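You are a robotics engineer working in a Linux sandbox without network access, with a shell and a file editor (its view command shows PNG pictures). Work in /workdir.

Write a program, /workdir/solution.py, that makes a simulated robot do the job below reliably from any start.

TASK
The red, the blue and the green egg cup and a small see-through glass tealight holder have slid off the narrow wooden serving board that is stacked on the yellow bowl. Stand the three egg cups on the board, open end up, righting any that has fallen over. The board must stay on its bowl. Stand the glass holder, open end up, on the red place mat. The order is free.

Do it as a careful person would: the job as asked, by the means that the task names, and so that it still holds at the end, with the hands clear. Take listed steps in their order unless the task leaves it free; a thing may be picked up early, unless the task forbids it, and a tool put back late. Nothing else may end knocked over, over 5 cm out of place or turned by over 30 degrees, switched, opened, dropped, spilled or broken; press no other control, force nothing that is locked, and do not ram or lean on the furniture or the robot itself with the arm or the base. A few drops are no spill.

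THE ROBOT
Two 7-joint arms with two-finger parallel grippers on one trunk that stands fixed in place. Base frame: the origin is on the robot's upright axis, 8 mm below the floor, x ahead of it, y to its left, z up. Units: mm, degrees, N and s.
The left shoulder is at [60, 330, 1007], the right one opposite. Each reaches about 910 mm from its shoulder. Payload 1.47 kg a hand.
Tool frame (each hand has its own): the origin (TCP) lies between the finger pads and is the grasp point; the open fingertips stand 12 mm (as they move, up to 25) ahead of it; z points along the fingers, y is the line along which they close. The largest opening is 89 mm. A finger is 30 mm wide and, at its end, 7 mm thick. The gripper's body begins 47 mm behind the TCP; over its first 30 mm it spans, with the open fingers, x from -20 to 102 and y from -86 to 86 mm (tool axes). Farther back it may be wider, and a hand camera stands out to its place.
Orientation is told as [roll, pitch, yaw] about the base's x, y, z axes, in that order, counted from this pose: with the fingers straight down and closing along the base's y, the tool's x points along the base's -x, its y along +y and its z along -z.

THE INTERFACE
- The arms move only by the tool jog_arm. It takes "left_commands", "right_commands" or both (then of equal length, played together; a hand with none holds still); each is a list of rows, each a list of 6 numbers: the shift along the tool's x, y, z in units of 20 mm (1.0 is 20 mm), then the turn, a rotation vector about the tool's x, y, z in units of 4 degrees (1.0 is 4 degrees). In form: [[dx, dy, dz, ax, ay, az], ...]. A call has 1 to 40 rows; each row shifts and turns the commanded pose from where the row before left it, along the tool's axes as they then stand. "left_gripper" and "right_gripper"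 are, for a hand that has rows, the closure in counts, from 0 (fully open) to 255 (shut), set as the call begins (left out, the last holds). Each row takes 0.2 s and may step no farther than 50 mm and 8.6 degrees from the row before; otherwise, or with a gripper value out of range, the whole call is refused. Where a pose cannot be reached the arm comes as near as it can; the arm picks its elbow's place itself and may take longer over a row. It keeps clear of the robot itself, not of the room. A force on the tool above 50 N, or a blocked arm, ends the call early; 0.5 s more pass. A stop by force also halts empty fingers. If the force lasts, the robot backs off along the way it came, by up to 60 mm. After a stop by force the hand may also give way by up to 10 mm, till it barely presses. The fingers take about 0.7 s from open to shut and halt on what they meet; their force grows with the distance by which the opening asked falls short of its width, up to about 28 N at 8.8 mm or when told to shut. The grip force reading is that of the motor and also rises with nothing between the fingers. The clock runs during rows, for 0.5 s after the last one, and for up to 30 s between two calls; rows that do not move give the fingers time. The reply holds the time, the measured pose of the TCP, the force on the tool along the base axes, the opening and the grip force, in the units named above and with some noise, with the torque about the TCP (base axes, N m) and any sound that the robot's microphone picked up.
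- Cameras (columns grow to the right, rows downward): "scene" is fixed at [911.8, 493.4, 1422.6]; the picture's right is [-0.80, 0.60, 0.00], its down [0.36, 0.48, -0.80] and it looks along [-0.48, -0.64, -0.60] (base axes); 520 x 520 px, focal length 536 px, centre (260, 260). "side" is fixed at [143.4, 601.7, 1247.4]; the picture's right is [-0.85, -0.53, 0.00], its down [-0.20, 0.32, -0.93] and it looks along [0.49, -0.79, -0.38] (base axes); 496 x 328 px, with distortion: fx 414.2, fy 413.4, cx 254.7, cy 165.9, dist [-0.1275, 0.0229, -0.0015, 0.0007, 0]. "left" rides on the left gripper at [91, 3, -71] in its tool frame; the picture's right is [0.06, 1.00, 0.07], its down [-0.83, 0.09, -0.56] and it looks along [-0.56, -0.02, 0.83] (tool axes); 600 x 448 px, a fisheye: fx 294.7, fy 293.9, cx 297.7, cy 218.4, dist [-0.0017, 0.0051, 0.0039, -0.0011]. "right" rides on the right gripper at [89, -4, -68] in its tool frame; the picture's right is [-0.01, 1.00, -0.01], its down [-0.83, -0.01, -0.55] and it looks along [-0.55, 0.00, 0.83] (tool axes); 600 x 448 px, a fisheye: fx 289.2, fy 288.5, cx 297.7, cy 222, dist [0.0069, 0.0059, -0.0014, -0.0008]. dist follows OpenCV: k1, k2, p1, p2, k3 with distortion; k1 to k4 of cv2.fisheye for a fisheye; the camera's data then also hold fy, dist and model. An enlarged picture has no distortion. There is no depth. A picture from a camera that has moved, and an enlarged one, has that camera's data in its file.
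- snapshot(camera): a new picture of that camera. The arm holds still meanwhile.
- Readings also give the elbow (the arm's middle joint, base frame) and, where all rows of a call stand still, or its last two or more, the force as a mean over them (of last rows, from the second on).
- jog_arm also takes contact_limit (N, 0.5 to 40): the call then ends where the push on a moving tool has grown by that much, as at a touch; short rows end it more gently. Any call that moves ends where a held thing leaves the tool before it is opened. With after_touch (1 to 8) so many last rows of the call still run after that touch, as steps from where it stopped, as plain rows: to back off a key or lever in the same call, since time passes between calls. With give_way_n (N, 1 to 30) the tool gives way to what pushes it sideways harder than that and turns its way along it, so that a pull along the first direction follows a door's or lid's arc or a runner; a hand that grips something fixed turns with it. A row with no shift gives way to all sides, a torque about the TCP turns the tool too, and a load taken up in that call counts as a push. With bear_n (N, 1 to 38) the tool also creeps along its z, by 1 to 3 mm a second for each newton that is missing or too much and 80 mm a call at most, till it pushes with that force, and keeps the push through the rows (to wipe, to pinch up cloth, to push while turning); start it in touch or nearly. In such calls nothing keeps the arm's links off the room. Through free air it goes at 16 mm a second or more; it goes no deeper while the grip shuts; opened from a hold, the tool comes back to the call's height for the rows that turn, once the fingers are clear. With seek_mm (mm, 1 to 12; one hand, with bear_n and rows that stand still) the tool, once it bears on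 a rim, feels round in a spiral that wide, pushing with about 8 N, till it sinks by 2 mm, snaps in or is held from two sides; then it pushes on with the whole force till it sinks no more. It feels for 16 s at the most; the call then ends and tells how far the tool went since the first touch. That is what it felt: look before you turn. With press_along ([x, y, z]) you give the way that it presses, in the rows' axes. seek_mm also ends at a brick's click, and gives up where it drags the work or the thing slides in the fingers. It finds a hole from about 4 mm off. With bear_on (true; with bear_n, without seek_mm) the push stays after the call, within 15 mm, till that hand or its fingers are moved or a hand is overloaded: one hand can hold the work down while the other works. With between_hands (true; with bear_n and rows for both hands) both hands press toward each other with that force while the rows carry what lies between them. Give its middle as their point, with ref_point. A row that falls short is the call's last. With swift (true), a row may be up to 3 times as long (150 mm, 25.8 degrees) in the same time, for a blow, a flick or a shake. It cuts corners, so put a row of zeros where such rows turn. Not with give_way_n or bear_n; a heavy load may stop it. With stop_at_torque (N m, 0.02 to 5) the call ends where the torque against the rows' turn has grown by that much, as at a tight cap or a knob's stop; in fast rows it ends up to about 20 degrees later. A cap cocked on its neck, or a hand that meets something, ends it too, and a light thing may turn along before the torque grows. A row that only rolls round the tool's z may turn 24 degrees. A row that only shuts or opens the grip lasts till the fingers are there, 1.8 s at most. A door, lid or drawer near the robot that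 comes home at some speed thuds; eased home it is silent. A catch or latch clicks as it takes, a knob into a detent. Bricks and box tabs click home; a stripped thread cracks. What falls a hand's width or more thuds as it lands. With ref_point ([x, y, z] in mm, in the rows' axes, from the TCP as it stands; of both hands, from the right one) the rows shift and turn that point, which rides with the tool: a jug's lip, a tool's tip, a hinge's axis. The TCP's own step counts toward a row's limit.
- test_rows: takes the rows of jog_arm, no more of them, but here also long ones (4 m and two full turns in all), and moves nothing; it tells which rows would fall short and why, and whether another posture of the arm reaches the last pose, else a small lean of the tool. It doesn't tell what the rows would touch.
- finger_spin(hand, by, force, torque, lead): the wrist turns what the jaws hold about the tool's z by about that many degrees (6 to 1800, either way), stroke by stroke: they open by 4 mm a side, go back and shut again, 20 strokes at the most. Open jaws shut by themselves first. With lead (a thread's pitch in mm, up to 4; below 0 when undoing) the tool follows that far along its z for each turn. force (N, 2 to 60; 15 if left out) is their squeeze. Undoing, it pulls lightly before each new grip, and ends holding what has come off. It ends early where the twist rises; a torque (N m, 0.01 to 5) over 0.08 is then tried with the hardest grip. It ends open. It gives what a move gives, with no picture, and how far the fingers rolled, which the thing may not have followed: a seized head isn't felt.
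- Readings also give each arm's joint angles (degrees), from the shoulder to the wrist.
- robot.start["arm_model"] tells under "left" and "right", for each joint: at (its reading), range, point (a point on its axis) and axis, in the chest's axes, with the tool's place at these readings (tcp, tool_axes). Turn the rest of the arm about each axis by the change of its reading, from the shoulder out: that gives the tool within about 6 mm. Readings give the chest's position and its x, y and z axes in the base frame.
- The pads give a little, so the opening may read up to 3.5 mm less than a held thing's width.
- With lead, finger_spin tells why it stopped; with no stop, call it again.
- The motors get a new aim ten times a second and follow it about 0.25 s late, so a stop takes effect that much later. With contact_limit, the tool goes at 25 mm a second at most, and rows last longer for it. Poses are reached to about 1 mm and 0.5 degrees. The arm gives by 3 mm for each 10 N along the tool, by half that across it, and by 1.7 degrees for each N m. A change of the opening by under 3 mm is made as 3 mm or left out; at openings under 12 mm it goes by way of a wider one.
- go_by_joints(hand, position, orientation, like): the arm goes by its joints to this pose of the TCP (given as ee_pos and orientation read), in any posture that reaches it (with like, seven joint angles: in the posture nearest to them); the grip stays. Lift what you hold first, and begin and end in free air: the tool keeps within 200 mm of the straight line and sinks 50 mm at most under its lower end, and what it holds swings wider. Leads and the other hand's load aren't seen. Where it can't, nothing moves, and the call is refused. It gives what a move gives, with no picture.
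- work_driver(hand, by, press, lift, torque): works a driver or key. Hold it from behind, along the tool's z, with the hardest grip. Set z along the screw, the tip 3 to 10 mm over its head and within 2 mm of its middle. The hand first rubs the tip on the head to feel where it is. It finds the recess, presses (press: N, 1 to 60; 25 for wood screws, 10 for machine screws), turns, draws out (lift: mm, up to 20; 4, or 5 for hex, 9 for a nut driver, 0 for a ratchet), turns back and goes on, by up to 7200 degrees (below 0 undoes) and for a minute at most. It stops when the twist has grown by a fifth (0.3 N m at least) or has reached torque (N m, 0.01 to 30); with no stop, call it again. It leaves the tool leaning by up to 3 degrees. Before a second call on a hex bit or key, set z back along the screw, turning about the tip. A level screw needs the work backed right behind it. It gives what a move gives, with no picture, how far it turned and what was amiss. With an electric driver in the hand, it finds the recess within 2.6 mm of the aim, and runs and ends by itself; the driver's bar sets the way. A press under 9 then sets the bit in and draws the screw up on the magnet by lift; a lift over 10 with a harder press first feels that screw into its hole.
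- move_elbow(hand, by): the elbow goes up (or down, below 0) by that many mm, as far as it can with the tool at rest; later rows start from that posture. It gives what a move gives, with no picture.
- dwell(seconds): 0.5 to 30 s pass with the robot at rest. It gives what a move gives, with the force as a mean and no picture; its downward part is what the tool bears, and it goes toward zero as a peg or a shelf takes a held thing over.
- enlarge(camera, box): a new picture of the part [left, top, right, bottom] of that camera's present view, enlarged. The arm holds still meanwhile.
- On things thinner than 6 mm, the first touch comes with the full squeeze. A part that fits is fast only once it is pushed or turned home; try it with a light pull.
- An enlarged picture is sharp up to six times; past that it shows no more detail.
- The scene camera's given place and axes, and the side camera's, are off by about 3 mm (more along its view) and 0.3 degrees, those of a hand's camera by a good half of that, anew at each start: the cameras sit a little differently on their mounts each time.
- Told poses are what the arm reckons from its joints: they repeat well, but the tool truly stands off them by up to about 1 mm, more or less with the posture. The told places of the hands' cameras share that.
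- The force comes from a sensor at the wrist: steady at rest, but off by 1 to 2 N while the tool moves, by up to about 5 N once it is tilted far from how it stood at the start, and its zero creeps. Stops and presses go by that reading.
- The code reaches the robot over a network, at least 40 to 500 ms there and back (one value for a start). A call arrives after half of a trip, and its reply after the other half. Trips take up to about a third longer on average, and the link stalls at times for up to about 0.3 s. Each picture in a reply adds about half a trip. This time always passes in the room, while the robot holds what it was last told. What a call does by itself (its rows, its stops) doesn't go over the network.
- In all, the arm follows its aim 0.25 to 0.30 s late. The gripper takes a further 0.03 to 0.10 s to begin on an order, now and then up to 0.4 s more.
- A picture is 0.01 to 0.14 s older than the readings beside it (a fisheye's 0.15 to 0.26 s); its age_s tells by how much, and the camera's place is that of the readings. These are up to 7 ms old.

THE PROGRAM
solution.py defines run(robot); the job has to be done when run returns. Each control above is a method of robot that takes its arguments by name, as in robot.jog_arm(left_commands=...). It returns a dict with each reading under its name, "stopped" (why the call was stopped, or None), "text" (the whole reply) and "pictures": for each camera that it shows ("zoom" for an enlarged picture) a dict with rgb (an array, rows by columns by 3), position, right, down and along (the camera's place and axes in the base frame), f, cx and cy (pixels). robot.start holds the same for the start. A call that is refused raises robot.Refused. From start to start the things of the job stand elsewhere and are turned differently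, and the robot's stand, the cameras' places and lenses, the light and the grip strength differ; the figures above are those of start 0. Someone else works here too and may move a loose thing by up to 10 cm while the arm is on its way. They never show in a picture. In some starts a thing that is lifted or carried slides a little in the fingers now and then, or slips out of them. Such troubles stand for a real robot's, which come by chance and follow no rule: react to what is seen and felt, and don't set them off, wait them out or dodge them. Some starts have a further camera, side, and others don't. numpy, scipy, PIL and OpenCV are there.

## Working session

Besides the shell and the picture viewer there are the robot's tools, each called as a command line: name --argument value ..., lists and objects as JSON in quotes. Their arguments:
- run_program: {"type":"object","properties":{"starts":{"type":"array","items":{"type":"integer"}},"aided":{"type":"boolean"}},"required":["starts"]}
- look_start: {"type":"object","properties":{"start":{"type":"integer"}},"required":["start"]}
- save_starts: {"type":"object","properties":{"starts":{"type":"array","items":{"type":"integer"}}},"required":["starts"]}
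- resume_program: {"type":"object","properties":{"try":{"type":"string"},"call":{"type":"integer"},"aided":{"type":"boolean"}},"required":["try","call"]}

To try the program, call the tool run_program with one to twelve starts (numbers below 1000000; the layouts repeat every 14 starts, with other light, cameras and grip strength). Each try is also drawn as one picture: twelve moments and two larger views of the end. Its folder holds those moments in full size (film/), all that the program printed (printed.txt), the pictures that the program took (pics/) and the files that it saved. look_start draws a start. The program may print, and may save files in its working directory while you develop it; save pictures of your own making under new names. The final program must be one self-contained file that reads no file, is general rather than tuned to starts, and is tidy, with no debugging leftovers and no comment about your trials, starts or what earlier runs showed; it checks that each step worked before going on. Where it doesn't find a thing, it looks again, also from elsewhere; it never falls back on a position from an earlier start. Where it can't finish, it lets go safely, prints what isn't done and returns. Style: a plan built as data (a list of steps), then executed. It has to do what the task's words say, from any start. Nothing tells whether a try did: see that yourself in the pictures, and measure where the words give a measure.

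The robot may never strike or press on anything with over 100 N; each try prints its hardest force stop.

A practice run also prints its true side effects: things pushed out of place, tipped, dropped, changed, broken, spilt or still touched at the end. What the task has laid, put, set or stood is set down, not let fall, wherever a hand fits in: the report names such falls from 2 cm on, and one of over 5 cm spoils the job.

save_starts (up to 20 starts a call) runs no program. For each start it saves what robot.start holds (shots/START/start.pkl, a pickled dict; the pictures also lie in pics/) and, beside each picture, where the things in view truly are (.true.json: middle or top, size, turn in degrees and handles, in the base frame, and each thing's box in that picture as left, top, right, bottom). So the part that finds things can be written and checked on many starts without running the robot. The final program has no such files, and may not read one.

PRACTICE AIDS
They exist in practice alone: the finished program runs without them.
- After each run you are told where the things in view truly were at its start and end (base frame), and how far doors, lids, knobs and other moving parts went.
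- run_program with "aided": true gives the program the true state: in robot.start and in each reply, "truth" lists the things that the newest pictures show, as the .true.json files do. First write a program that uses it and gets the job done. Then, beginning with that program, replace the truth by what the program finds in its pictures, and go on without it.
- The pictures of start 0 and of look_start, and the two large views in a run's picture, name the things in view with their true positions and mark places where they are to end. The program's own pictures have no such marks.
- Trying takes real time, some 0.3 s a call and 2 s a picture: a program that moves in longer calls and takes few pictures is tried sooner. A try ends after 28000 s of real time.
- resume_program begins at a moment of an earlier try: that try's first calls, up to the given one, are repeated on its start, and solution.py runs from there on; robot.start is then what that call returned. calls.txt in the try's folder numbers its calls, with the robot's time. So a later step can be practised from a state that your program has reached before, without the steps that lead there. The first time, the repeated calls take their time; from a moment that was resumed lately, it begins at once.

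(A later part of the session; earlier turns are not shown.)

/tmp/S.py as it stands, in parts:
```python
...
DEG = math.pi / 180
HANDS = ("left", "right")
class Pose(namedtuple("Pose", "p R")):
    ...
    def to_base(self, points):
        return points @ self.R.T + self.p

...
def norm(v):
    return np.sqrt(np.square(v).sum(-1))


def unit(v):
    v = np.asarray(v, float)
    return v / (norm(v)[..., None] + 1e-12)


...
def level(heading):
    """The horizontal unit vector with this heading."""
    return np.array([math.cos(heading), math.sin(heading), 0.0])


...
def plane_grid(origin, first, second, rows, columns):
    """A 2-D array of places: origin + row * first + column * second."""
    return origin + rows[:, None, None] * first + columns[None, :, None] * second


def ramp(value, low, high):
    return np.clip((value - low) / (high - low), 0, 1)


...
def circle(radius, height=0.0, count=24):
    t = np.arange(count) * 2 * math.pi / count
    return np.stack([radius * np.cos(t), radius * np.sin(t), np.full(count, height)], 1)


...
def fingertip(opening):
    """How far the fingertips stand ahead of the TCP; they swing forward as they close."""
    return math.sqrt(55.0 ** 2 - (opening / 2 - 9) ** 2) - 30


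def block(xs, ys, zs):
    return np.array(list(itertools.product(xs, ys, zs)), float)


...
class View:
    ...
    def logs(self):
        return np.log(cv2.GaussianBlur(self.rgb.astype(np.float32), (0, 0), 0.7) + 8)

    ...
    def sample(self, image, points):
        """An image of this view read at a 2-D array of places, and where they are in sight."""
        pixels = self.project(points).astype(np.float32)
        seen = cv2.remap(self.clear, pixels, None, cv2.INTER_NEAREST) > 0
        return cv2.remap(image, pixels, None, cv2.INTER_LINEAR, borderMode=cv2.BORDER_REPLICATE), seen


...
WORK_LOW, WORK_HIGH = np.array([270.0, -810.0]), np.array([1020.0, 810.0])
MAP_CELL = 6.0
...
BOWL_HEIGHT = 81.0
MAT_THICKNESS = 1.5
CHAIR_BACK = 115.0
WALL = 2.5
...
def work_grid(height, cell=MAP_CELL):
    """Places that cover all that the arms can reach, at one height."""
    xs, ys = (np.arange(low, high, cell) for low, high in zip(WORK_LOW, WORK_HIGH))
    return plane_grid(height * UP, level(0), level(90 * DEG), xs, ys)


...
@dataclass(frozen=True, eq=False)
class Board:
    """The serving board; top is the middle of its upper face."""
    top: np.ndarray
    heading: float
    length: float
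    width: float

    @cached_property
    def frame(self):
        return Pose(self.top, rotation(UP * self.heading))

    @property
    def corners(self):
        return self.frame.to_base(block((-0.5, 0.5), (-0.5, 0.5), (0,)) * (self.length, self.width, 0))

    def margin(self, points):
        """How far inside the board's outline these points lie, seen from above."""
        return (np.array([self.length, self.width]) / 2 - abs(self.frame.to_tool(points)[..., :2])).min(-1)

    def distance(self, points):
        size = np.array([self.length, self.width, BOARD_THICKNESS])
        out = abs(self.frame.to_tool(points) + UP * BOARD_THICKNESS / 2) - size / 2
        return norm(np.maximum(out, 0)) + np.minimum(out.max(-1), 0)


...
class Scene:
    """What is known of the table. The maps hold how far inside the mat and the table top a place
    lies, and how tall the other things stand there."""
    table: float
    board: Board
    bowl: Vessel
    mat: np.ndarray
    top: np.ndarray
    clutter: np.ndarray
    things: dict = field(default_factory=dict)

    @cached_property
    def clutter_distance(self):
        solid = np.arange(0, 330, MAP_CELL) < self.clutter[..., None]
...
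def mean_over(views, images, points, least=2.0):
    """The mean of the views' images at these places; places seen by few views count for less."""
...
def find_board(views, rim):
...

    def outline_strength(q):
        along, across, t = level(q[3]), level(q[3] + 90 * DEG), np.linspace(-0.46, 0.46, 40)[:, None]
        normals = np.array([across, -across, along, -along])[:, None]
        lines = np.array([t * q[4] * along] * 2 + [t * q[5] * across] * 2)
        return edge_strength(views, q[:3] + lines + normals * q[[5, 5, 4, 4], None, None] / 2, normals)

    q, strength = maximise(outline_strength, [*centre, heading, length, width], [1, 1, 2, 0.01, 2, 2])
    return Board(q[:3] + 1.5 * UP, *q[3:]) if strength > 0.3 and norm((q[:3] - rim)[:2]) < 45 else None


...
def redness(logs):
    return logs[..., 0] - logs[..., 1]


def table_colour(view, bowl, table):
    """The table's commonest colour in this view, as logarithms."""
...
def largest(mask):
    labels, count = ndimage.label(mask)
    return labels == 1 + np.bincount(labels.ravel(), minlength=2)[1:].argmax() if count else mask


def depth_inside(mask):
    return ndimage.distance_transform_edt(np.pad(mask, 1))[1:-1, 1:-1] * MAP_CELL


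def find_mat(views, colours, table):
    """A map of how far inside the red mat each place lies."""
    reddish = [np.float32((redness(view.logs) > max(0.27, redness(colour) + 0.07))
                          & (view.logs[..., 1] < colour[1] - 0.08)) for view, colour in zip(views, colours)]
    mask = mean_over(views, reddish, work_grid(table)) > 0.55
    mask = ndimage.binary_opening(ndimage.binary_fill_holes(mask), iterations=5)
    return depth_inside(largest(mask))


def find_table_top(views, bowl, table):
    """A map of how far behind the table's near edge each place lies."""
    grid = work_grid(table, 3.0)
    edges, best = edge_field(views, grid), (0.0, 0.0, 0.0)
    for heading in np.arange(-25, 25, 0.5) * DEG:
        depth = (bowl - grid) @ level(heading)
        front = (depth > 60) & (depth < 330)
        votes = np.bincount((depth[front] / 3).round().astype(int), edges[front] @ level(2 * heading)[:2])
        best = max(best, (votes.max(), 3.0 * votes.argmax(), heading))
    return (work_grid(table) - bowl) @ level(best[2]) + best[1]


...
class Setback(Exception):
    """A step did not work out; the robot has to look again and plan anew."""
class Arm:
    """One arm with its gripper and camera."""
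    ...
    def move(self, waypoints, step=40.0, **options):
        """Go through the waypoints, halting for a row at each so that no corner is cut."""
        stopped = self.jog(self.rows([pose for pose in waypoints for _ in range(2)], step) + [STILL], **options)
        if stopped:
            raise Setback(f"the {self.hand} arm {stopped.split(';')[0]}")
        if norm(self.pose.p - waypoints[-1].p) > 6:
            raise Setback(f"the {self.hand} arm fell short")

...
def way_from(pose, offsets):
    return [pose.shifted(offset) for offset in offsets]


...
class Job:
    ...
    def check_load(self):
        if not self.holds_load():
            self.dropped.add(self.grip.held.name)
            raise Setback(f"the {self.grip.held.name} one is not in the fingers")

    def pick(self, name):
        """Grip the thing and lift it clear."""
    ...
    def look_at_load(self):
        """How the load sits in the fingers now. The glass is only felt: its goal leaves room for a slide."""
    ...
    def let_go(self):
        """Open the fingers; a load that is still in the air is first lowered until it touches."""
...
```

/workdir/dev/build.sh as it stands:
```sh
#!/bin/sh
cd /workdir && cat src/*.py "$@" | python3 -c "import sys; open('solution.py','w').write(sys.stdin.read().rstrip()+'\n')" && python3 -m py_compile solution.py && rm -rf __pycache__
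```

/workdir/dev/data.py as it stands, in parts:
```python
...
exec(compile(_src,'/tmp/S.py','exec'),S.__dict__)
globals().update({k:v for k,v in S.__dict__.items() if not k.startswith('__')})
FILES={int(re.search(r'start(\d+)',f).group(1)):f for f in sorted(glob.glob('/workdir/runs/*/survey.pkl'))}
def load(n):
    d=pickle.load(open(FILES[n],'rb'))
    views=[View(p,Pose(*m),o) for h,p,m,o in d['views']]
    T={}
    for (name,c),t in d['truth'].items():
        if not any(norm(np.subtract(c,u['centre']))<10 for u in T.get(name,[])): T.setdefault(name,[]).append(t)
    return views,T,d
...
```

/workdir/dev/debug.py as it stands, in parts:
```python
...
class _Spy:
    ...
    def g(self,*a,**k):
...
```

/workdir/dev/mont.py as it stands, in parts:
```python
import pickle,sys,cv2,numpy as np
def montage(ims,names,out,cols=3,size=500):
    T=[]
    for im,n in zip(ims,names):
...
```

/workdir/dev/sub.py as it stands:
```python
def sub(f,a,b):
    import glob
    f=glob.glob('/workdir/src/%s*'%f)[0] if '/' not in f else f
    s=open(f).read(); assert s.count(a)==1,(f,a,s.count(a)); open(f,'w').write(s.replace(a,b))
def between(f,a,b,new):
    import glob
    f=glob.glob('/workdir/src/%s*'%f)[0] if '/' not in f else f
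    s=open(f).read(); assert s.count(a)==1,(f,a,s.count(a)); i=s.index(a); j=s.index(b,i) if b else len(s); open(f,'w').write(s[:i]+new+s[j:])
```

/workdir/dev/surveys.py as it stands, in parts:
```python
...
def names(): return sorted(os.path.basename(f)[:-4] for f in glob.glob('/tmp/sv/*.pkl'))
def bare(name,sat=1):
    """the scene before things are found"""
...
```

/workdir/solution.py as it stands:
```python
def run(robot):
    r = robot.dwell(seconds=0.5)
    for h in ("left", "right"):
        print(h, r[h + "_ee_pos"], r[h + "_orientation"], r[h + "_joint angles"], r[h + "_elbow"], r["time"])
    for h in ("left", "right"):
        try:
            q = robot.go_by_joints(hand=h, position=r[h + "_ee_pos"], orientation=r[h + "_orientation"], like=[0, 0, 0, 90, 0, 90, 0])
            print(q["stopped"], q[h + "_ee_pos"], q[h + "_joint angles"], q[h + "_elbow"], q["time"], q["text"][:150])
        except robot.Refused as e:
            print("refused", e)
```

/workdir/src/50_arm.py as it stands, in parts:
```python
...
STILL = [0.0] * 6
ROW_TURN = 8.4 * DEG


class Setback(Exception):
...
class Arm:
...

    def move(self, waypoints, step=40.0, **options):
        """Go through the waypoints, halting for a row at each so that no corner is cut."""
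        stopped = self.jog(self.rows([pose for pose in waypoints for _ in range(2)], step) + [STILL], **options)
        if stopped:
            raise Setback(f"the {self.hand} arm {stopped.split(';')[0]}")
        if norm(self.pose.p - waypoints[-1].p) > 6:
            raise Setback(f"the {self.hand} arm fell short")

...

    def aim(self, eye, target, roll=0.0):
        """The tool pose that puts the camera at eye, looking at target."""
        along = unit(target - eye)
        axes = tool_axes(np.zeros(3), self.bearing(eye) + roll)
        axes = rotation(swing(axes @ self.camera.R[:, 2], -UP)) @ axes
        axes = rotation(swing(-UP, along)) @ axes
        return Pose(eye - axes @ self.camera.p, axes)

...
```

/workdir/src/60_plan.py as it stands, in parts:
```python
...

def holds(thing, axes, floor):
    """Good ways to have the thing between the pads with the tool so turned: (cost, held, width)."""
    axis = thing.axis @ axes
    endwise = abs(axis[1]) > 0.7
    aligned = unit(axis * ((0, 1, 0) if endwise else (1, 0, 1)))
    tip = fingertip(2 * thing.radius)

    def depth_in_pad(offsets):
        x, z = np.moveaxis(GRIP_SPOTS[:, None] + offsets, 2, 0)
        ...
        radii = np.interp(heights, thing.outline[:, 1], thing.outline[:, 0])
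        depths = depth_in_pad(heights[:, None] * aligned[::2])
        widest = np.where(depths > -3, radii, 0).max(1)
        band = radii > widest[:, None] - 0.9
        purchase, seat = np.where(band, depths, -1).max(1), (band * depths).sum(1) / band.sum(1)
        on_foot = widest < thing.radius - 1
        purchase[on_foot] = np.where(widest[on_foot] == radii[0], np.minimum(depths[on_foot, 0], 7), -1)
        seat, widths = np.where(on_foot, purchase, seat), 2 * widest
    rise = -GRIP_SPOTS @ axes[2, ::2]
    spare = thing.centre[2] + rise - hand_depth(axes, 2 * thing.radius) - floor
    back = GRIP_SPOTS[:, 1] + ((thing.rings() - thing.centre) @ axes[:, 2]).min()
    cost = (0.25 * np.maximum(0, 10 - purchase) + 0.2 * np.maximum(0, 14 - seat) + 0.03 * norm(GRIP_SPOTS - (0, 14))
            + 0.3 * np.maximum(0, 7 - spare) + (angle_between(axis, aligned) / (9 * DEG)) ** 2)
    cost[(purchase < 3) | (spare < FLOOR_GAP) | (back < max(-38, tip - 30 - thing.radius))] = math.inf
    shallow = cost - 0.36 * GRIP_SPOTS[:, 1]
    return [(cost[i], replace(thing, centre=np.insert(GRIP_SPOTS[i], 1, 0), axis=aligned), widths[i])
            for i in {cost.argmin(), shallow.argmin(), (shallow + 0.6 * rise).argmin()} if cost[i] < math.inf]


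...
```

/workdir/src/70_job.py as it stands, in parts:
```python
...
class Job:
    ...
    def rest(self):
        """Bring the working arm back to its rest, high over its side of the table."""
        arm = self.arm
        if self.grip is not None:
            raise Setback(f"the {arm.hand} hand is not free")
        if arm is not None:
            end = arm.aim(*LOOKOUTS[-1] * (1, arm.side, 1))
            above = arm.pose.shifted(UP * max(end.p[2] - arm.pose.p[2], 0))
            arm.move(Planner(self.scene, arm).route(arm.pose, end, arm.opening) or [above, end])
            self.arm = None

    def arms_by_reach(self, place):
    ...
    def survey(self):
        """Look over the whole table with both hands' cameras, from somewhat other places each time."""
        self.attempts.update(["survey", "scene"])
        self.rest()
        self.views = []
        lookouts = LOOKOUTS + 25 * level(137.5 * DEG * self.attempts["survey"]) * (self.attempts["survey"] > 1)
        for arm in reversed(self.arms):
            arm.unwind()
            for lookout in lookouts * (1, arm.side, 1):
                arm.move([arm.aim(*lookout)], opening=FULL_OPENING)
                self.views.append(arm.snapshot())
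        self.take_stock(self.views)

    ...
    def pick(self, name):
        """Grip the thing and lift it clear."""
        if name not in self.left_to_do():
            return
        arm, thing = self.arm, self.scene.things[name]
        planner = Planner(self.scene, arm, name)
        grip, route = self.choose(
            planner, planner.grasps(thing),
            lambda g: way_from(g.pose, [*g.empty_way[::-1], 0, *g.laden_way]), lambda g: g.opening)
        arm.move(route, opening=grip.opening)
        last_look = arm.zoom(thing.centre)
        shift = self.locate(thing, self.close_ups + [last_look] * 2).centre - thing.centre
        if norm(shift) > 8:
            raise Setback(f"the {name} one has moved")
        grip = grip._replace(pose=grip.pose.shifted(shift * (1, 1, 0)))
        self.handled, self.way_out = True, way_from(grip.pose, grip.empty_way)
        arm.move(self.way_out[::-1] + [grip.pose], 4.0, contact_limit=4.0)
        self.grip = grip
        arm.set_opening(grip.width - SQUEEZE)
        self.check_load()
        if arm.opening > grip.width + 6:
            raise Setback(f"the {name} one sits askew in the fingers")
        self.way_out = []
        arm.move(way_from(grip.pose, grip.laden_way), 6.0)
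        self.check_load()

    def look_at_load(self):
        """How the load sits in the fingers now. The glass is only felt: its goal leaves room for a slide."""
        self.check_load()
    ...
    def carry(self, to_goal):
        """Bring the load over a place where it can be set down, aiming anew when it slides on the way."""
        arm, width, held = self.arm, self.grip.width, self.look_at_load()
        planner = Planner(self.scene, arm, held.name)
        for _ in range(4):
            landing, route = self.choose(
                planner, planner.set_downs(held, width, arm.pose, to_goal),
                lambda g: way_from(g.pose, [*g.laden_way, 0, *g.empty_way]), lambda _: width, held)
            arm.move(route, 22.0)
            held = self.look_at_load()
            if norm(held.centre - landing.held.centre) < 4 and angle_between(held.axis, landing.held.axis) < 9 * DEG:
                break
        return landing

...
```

```bash
cd /workdir && PYTHONPATH=dev python3 - <<'EOF'
from sub import *
sub('50','''ROW_TURN = 8.4 * DEG
''','''ROW_TURN = 8.4 * DEG
EASY_POSTURE = [0, 0, 0, 90, 0, 90, 0]  # joint angles in degrees: elbow up, nothing twisted
''')
sub('50','''    def move(self, waypoints, step=40.0, **options):''','''    def move(self, waypoints, step=40.0, leeway=6.0, **options):''')
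sub('50','''waypoints[-1].p) > 6:''','''waypoints[-1].p) > leeway:''')
sub('50','''    def aim(self, eye''','''    def untangle(self):
        """In free air, bring the joints back to an easy posture if they have wound far out of it."""
        angles, position, orientation = (self.reading[f"{self.hand}_{reading}"]
                                         for reading in ("joint angles", "ee_pos", "orientation"))
        if abs(np.subtract(angles, EASY_POSTURE)).max() > 85:
            self.reading = self.ask("go_by_joints", hand=self.hand, position=position, orientation=orientation,
                                    like=EASY_POSTURE)

    def aim(self, eye''')
sub('70','''or [above, end])
            self.arm = None
''','''or [above, end], leeway=40.0)
            self.arm = None
            arm.untangle()
''')
sub('70','''arm.move([arm.aim(*lookout)], opening=FULL_OPENING)''','''arm.move([arm.aim(*lookout)], leeway=80.0, opening=FULL_OPENING)''')
between('60','def holds(thing, axes, floor):','    rise = -GRIP_SPOTS','''def seating(thing, axis, spots):
    """For the thing with this axis at each of these (x, z) spots between the pads: how far inside the pads' edge
    its best contact lies, how far its contacts do on average, and how wide it is there."""
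    tip = fingertip(2 * thing.radius)

    def depth_in_pad(offsets):
        x, z = np.moveaxis(spots[:, None] + offsets, 2, 0)
        return np.minimum(PAD_HALF_WIDTH - abs(x), np.minimum(tip - z, z - tip + PAD_LENGTH))

    if abs(axis[1]) > 0.7:
        middle = depth_in_pad(0.0)[:, 0]
        purchase = np.minimum(depth_in_pad(circle(thing.radius - 3)[:, :2]).max(1), middle + 12)
        return purchase, middle + 6, np.full(len(spots), 2 * thing.half_height)
    heights = np.linspace(-thing.half_height, thing.half_height, 22)
    radii = np.interp(heights, thing.outline[:, 1], thing.outline[:, 0])
    depths = depth_in_pad(heights[:, None] * axis[::2])
    widest = np.where(depths > -3, radii, 0).max(1)
    band = radii > widest[:, None] - 0.9
    purchase, seat = np.where(band, depths, -1).max(1), (band * depths).sum(1) / band.sum(1)
    on_foot = widest < thing.radius - 1
    purchase[on_foot] = np.where(widest[on_foot] == radii[0], np.minimum(depths[on_foot, 0], 7), -1)
    return purchase, np.where(on_foot, purchase, seat), 2 * widest


def about_to_slip(held, gripped):
    """Whether a load has slid from where it was gripped to the very edge of the pads."""
    purchase, _, _ = seating(held, held.axis, held.centre[None, ::2])
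    return norm(held.centre - gripped.centre) > 7 and purchase[0] < 2.5


def holds(thing, axes, floor):
    """Good ways to have the thing between the pads with the tool so turned: (cost, held, width)."""
    axis = thing.axis @ axes
    aligned = unit(axis * ((0, 1, 0) if abs(axis[1]) > 0.7 else (1, 0, 1)))
    tip = fingertip(2 * thing.radius)
    purchase, seat, widths = seating(thing, aligned, GRIP_SPOTS)
''')
sub('60','+ 0.3 * np.maximum(0, 7 - spare)','+ 0.5 * np.maximum(0, 5.5 - spare)')
sub('70','''        arm.move(way_from(grip.pose, grip.laden_way), 6.0)
        self.check_load()
''','''        arm.move(way_from(grip.pose, grip.laden_way), 6.0)
        if about_to_slip(self.look_at_load(), grip.held):
            self.let_go()
            raise Setback(f"the {name} one slid to the fingertips and was set back")
''')
sub('70','''self.arm, self.grip.width, self.look_at_load()''','''self.arm, self.grip.width, self.grip.held''')
EOF
awk 'length>120 {print FILENAME": "FNR}' src/*.py; dev/build.sh dev/debug.py; time python3 dev/eval_plan.py 0 1 4 10 11 12 6 | cut -c1-200
```

```text
0 red 86>90 c19.1 h50 t-10 r12 spin68 gap4.6 op19 [-6. 18.] END => c11.4 h-79 t0 r0 spin-73 gap54.6 op19 [645. 270. 780.] 94 3 3s
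0 red 90>0 c5.2 h11 t52 r0 spin26 gap86.0 op19 [ 4. 22.] w44 => c3.1 h86 t-38 r-0 spin101 gap15.6 op19 [634.  11. 866.] 181 2 3sTraceback (most recent call last):
  File "/workdir/dev/eval_plan.py", line 9, in <module>
    sc=scenes[n]; robot=types.SimpleNamespace(start=pickle.load(open(f'shots/{n}/start.pkl','rb')))
       ~~~~~~^^^
KeyError: 1

real	0m13.536s
user	0m12.437s
sys	0m0.269s
```

```bash
cd /workdir && time python3 dev/eval_plan.py | cut -c1-200
```

```text
0 red 86>90 c19.1 h50 t-10 r12 spin68 gap4.6 op19 [-6. 18.] END => c11.4 h-79 t0 r0 spin-73 gap54.6 op19 [645. 270. 780.] 94 3 3s
0 red 90>0 c5.2 h11 t52 r0 spin26 gap86.0 op19 [ 4. 22.] w44 => c3.1 h86 t-38 r-0 spin101 gap15.6 op19 [634.  11. 866.] 181 2 3s
2 red 180>87 c15.0 h50 t-35 r-0 spin48 gap35.0 op19 [ 6. 24.] w38 => c12.2 h3 t59 r0 spin8 gap87.5 op19 [570. 315. 760.] 82 2 1s
2 red 87>0 c4.8 h3 t-20 r0 spin4 gap61.4 op19 [-12.  18.] w44 => c3.6 h-72 t66 r0 spin-68 gap17.4 op19 [635.  70. 848.] 180 2 3s
3 green 0>0 c4.1 h30 t0 r0 spin39 gap14.8 op19 [ 0. 16.] w44 => c2.6 h3 t0 r0 spin26 gap16.7 op19 [683.  70. 860.] 260 4 5s
4 red 86>0 c5.6 h-139 t-28 r-0 spin-129 gap36.1 op19 [-10.  20.] w44 => c3.4 h-89 t58 r0 spin-87 gap16.6 op19 [626.  81. 864.] 181 2 4s
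6 red 38>0 c8.6 h-48 t10 r-24 spin-53 gap7.8 op19 [ 6. 32.] w44 => c0.5 h-128 t-27 r-0 spin-89 gap25.1 op19 [647.  17. 849.] 193 2 4s
10 red 86>0 c5.0 h87 t-20 r-0 spin94 gap37.5 op19 [-12.  18.] w44 => c3.8 h-76 t66 r0 spin-68 gap17.4 op19 [687.  20. 867.] 180 3 3s
11 red 86>90 c17.7 h-59 t69 r0 spin-59 gap8.3 op19 [ 0. 26.] END => c11.2 h-90 t0 r0 spin-86 gap30.7 op19 [630. 285. 781.] 102 3 4s
11 red 90>0 c5.3 h-0 t52 r0 spin7 gap68.7 op19 [ 4. 22.] w44 => c3.2 h75 t-38 r-0 spin84 gap15.6 op19 [678.  71. 867.] 181 2 3s
12 red 180>87 c21.7 h-100 t69 r0 spin-98 gap5.9 op19 [ 0. 14.] w43 => c11.5 h-100 t-25 r-0 spin-93 gap100.6 op19 [570. 375. 777.] 87 3 3s
12 red 87>0 c4.8 h80 t-20 r0 spin65 gap102.7 op19 [-12.  18.] w44 => c3.8 h-85 t67 r0 spin-77 gap17.4 op19 [609.  23. 865.] 180 2 3s
13 blue 0>0 c2.3 h40 t10 r-0 spin57 gap16.5 op19 [-2. 16.] w44 => c1.9 h-87 t10 r0 spin-58 gap14.5 op19 [632. -37. 864.] 220 3 4s
15 red 86>0 c5.2 h119 t-28 r-0 spin112 gap35.2 op19 [-10.  20.] w44 => c3.6 h-58 t58 r-0 spin-56 gap16.6 op19 [602. 125. 861.] 181 2 3s
real	2m21.887s
user	2m19.104s
sys	0m1.714s
```

```bash
cd /workdir && cat > dev/mats.py <<'EOF'
import sys,json,os; sys.path.insert(0,'/workdir/dev')
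from data import *
R=[]
for n in sorted(int(x) for x in os.listdir('shots')):
    st=pickle.load(open(f'shots/{n}/start.pkl','rb'))
    things=[t for f in glob.glob(f'shots/{n}/pics/*.true.json') for t in json.load(open(f))['things']]
    mat=[t for t in things if t['name']=='place mat'][0]; board=[t for t in things if t['name']=='serving board'][0]
    key=[k for k in mat if 'corner' in k][0]; table=mat['centre'][2]-1
    v=Arm(types.SimpleNamespace(start=st),'right').first_view; col=table_colour(v,board['centre'],table)
    grid=work_grid(table); C=np.array(mat[key])[:,:2]
    true=cv2.fillConvexPoly(np.zeros(grid.shape[:2],np.uint8),np.int32(((C-WORK_LOW)/MAP_CELL)[:,::-1]),1)
    rgb,seen=v.sample(v.rgb,grid); m=find_mat([v,v],[col,col],table)
    inner=(depth_inside(true)>15)&seen; cover=(m[inner]>0).mean(); false=((m>0)&(depth_inside(1-true)>25)).sum()*36/true.sum()/36
    im=rgb*seen[...,None]; im[(m>0)&(m<8)]=(0,255,255)
    R.append((cover,false,n,np.ascontiguousarray(im[::-1,::-1][:,90:])))
print(np.percentile([r[0] for r in R],[0,1,2,5,10,50]).round(2).tolist(),np.percentile([r[1] for r in R],[50,90,95,98,99,100]).round(2).tolist())
S_=sorted(R,key=lambda r:r[0])[:10]+sorted(R,key=lambda r:-r[1])[:10]
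montage([r[3] for r in S_],['%d %.2f %.2f'%(r[2],r[0],r[1]) for r in S_],'view/a.png',5,260)
EOF
python3 dev/mats.py
```

```text
[0.61, 0.74, 0.98, 0.99, 0.99, 1.0] [0.02, 0.09, 0.13, 0.2, 0.26, 0.38]
```

View /workdir/view/a.png

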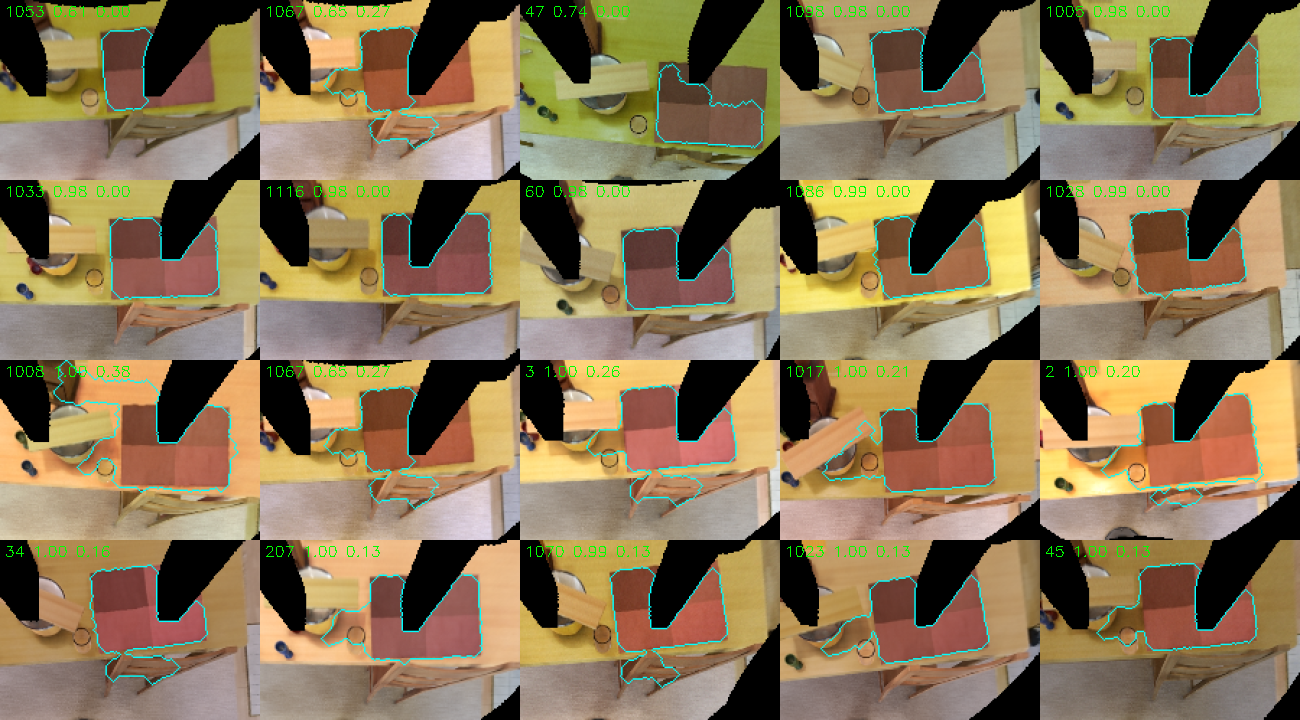

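```bash
cd /workdir && cat > /tmp/t4.py <<'EOF'
import sys,json,os; sys.path.insert(0,'/workdir/dev')
from data import *
np.set_printoptions(precision=2)
A=[];B=[];Z=[]
for n in sorted(int(x) for x in os.listdir('shots')):
    st=pickle.load(open(f'shots/{n}/start.pkl','rb'))
    things=[t for f in glob.glob(f'shots/{n}/pics/*.true.json') for t in json.load(open(f))['things']]
    mat=[t for t in things if t['name']=='place mat'][0]; board=[t for t in things if t['name']=='serving board'][0]
    key=[k for k in mat if 'corner' in k][0]; table=mat['centre'][2]-1
    v=Arm(types.SimpleNamespace(start=st),'right').first_view; col=table_colour(v,board['centre'],table)
    grid=work_grid(table); C=np.array(mat[key])[:,:2]; Z.append((*norm(np.diff(C,axis=0))[:2],*C.min(0),*C.max(0)))
    true=cv2.fillConvexPoly(np.zeros(grid.shape[:2],np.uint8),np.int32(((C-WORK_LOW)/MAP_CELL)[:,::-1]),1)
    L,seen=v.sample(v.logs,grid); L=L-col; m=find_mat([v,v],[col,col],table)
    F=np.dstack([L[...,0]-L[...,1],L[...,2]-L[...,1],-L[...,1]]); F=np.dstack([F,F[...,0]+.5*F[...,1]])
    inner=(depth_inside(true)>15)&seen; false=(m>0)&(depth_inside(1-true)>25)&(grid[...,0]>C[:,0].min()+20)
    A.append(np.percentile(F[inner],[10,50],axis=0))
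    if false.sum()>100: B.append(n); print(n,false.sum(),np.percentile(F[false],75,axis=0),'mat',A[-1][0],A[-1][1])
print(np.percentile(np.array(A)[:,0],[0,2,10,50,90],axis=0)); print(np.min(Z,0),np.max(Z,0))
EOF
python3 /tmp/t4.py | tail -32
```

```text
1076 242 [ 0.15 -0.17  0.57  0.05] mat [0.32 0.28 0.40 0.47] [0.36 0.32 0.45 0.51]
1077 381 [0.19 0.01 0.64 0.14] mat [0.26 0.33 0.58 0.44] [0.30 0.37 0.63 0.48]
1078 281 [ 0.25 -0.07  0.57  0.21] mat [0.18 0.02 0.49 0.21] [0.22 0.07 0.56 0.24]
1080 159 [ 0.18 -0.30  0.56  0.02] mat [0.24 0.23 0.35 0.38] [0.27 0.30 0.40 0.40]
1081 429 [ 0.19 -0.10  0.67  0.13] mat [0.30 0.13 0.61 0.38] [0.33 0.19 0.68 0.42]
1083 385 [ 0.25 -0.06  0.64  0.22] mat [0.11 0.01 0.48 0.14] [0.14 0.06 0.52 0.17]
1084 229 [ 0.14 -0.05  0.60  0.11] mat [0.19 0.12 0.70 0.26] [0.21 0.16 0.77 0.29]
1090 235 [ 0.15 -0.47  0.54 -0.10] mat [0.33 0.39 0.71 0.56] [0.37 0.46 0.76 0.59]
1091 251 [ 0.21 -0.10  0.70  0.20] mat [0.36 0.16 0.69 0.46] [0.41 0.21 0.74 0.50]
1093 441 [ 0.23 -0.18  0.59  0.13] mat [0.19 0.30 0.52 0.35] [0.21 0.34 0.58 0.37]
1094 226 [ 0.14 -0.07  0.59  0.10] mat [0.32 0.17 0.57 0.42] [0.36 0.21 0.61 0.45]
1095 331 [0.14 0.01 0.67 0.14] mat [ 0.22 -0.13  0.29  0.17] [ 0.26 -0.06  0.39  0.23]
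1096 287 [ 0.18 -0.03  0.58  0.15] mat [0.31 0.28 0.62 0.47] [0.35 0.34 0.69 0.51]
1097 341 [ 0.23 -0.03  0.59  0.21] mat [0.24 0.04 0.43 0.29] [0.28 0.09 0.48 0.31]
1099 250 [0.21 0.04 0.62 0.22] mat [ 0.28 -0.18  0.41  0.22] [ 0.32 -0.11  0.46  0.25]
1100 253 [ 0.19 -0.02  0.64  0.18] mat [0.19 0.02 0.30 0.21] [0.22 0.06 0.35 0.24]
1101 143 [ 0.17 -0.13  0.54  0.10] mat [0.24 0.21 0.56 0.37] [0.28 0.26 0.64 0.40]
1105 157 [ 0.16 -0.05  0.72  0.13] mat [0.21 0.00 0.52 0.23] [0.25 0.06 0.57 0.26]
1106 192 [ 0.19 -0.12  0.59  0.12] mat [ 0.27 -0.03  0.45  0.29] [0.32 0.04 0.52 0.33]
1109 328 [ 0.24 -0.05  0.65  0.22] mat [0.14 0.01 0.55 0.16] [0.16 0.08 0.61 0.19]
1114 406 [ 0.17 -0.14  0.58  0.10] mat [0.26 0.13 0.53 0.35] [0.29 0.20 0.58 0.38]
1115 197 [ 0.22 -0.07  0.50  0.19] mat [0.22 0.32 0.41 0.39] [0.25 0.35 0.48 0.42]
1118 265 [0.17 0.00 0.63 0.16] mat [0.22 0.05 0.48 0.27] [0.27 0.09 0.54 0.31]
90214 191 [ 0.16 -0.12  0.63  0.10] mat [0.25 0.10 0.37 0.32] [0.28 0.17 0.43 0.35]
90215 301 [ 0.17 -0.05  0.72  0.14] mat [0.23 0.11 0.50 0.31] [0.28 0.15 0.56 0.34]
90217 374 [ 0.17 -0.31  0.53 -0.00] mat [0.29 0.37 0.70 0.49] [0.32 0.42 0.74 0.52]
[[ 0.11 -0.38  0.29  0.07]
 [ 0.16 -0.23  0.32  0.13]
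 [ 0.21 -0.07  0.39  0.21]
 [ 0.30  0.19  0.53  0.41]
 [ 0.39  0.44  0.67  0.58]]
[ 446.15  332.54  393.00 -755.00  755.00 -287.00] [ 447.94  333.86  546.00 -589.00  925.00 -101.00]
```

```bash
cd /workdir && PYTHONPATH=dev python3 - <<'EOF'
from sub import *
between('42','def find_mat(','def find_table_top(','''def find_mat(views, colours, table):
    """A map of how far inside the red mat each place lies. Shadows are reddish too, but lack its shape."""
    reddish = [ramp(redness(view.logs - colour), 0.02, 0.12) * ramp(colour[1] - view.logs[..., 1], 0.05, 0.25)
               for view, colour in zip(views, colours)]
    grid, span = work_grid(table), np.arange(-53, 54) * MAP_CELL
    share = mean_over(views, reddish, grid)

    def fitted(heading):
        margin = Slab(np.zeros(3), heading, *MAT_SIZE).margin(plane_grid(0, level(0), level(90 * DEG), span, span))
        match = cv2.filter2D(share, -1, np.sign(margin) * (margin > -30), borderType=cv2.BORDER_CONSTANT)
        return match.max(), Slab(grid.reshape(-1, 3)[match.argmax()], heading, *MAT_SIZE)

    _, outline = max(map(fitted, np.arange(0, 180, 2) * DEG), key=lambda fit: fit[0])
    mask = ndimage.binary_fill_holes((share > 0.55) & (outline.margin(grid) > -12))
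    return depth_inside(largest(ndimage.binary_opening(mask, iterations=5)))


''')
sub('30','''class Board:
    """The serving board; top is the middle of its upper face."""''','''class Slab:
    """A flat, oblong thing like the serving board; top is the middle of its upper face."""''')
sub('30','    board: Board\n','    board: Slab\n')
sub('30','MAT_THICKNESS = 1.5\n','MAT_SIZE = (447.0, 333.0)\nMAT_THICKNESS = 1.5\n')
sub('40','return Board(','return Slab(')
EOF
grep -n "Board" src/*.py; sed -i 's/^globals().update/S.Board=S.Slab\nglobals().update/' dev/data.py; cat > dev/mats2.py <<'EOF'
import sys; sys.path.insert(0,'/workdir/dev')
from surveys import *
R=[]
for n in names():
    if not n.endswith(('_0','_1')) or not os.path.exists(f'/tmp/sv/bare/{n}_1.0.pkl'): continue
    views,T,cols,sc=bare(n)
    if 'place mat' not in T: continue
    mat=T['place mat'][0]; C=np.array(mat[[k for k in mat if 'corner' in k][0]])[:,:2]
    true=cv2.fillConvexPoly(np.zeros(sc.mat.shape,np.uint8),np.int32(((C-WORK_LOW)/MAP_CELL).round()[:,::-1]),1)
    m=find_mat(views,cols,sc.table); R.append([n]+[f(x) for x in (sc.mat,m) for f in (lambda m:(m[true>0]>0).mean(),lambda m:depth_inside(1-true)[m>0].max(),lambda m:m[true==0].max())])
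np.set_printoptions(precision=2); print(len(R)); print(np.percentile([r[1:] for r in R],[0,5,50,95,100],axis=0))
EOF
(python3 dev/mats.py & python3 dev/mats2.py; wait)
```

```text
[0.44, 0.63, 0.74, 0.85, 0.99, 1.0] [0.0, 0.0, 0.02, 0.12, 0.19, 0.24]
142
[[ 0.73  0.00  0.00  0.95  6.00  6.00]
 [ 0.94  6.00  6.00  0.96 12.00 12.00]
 [ 0.97 18.00 13.42  0.97 18.00 16.97]
 [ 0.99 30.00 25.46  0.99 24.00 21.63]
 [ 0.99 54.00 42.43  0.99 24.00 24.00]]
```

View /workdir/view/a.png

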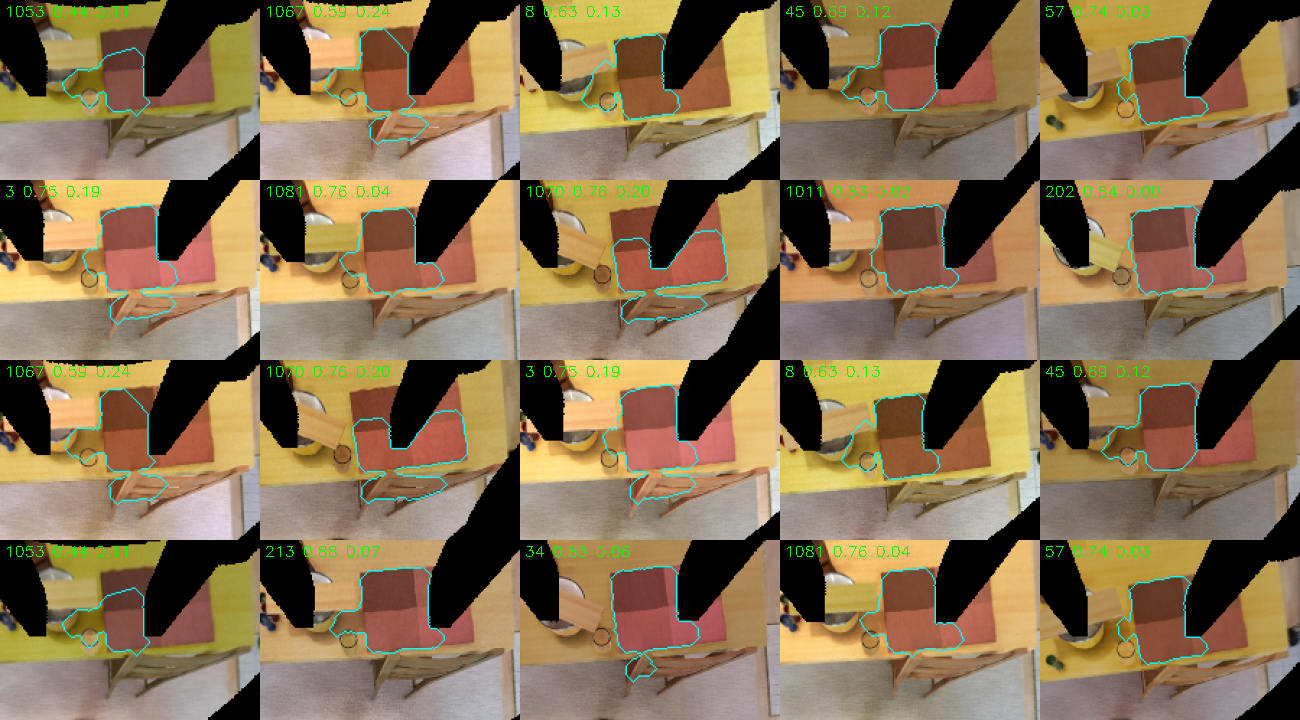

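```bash
cd /workdir && cat > dev/extremes.py <<'EOF'
import sys,json,os; sys.path.insert(0,'/workdir/dev')
from data import *
F=[];N=[];I=[]
for n in sorted(int(x) for x in os.listdir('shots')):
    st=pickle.load(open(f'shots/{n}/start.pkl','rb'))
    things=[t for f in glob.glob(f'shots/{n}/pics/*.true.json') for t in json.load(open(f))['things']]
    mat=[t for t in things if t['name']=='place mat'][0]; board=[t for t in things if t['name']=='serving board'][0]; table=mat['centre'][2]-1
    vs=[Arm(types.SimpleNamespace(start=st),h).first_view for h in HANDS]; cols=[table_colour(v,board['centre'],table) for v in vs]
    v,col=vs[0],cols[0]; g=work_grid(table); L,seen=v.sample(v.logs,g); m=seen&(g[...,0]>board['centre'][0]-100)&(g[...,1]>200)
    b=Slab(np.array(board['centre']),board['yaw']*DEG,250,60); B,s=v.sample(v.logs,b.frame.to_base(block(range(-120,120,5),range(-30,30,5),[0]))[None]); B=np.median(B[s],0)
    M,s=vs[1].sample(vs[1].logs,np.array(mat['centre'])+block(range(-120,120,8),range(-120,120,8),[0])[None]); M=np.median(M[s],0)-cols[1]
    gray=v.rgb[...,1].astype(np.float32); hf=abs(gray-cv2.GaussianBlur(gray,(0,0),1))[v.clear>0]
    F.append([col[1],redness(col),col[2]-col[1],(v.rgb[v.clear>0][:,0]>252).mean(),np.subtract(*np.percentile(L[m][:,1],[92,45])),norm(B-col),redness(M),M[1],np.median(hf),np.percentile(hf,99)]); N.append(n); I.append(v.rgb[:330,60:540].copy())
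F=np.array(F); pick={}
for j,name in enumerate('bright red blue sat uneven boardcontrast matred matdark noise sharp'.split()):
    o=F[:,j].argsort(); print(name,[N[i] for i in o[:4]],[N[i] for i in o[::-1][:4]])
    for i,s in ((o[0],'-'),(o[-1],'+')): pick.setdefault(i,[]).append(s+name)
montage([I[i] for i in pick],['%d %s'%(N[i],''.join(pick[i])) for i in pick],'view/a.png',5,280)
EOF
python3 dev/extremes.py; dev/build.sh dev/debug.py
```

```text
bright [1061, 1100, 46, 6] [1108, 1074, 90217, 17]
red [204, 1119, 24, 1108] [1096, 1059, 1011, 1081]
blue [1063, 1002, 47, 1053] [1018, 1099, 17, 1072]
sat [3, 5, 6, 8] [90217, 1108, 1054, 1074]
uneven [1108, 17, 1063, 14] [1011, 1080, 1075, 1094]
boardcontrast [1060, 1006, 1082, 213] [1092, 1015, 203, 1057]
matred [43, 1083, 19, 1109] [56, 204, 13, 1027]
matdark [32, 60, 1022, 1069] [1100, 1002, 1034, 201]
noise [9, 203, 1066, 1097] [0, 206, 1045, 43]
sharp [1071, 30, 1066, 9] [1052, 1031, 1078, 1084]
numpy/_core/fromnumeric.py:3860: RuntimeWarning: Mean of empty slice.
  return _methods._mean(a, axis=axis, dtype=dtype,
numpy/_core/_methods.py:136: RuntimeWarning: invalid value encountered in divide
  ret = um.true_divide(
```

View /workdir/view/a.png

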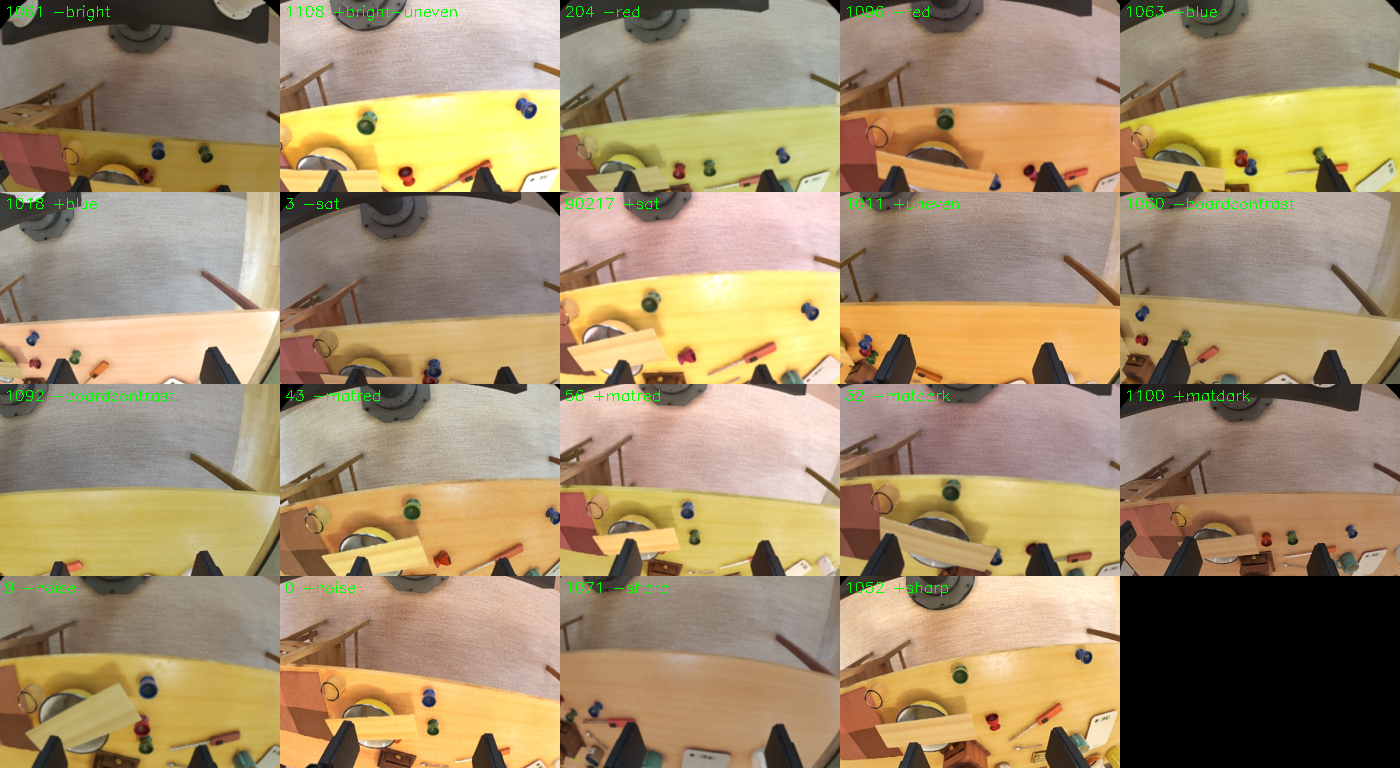

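```bash
cd /workdir && dev/build.sh dev/debug.py
```

```text
(no output)
```

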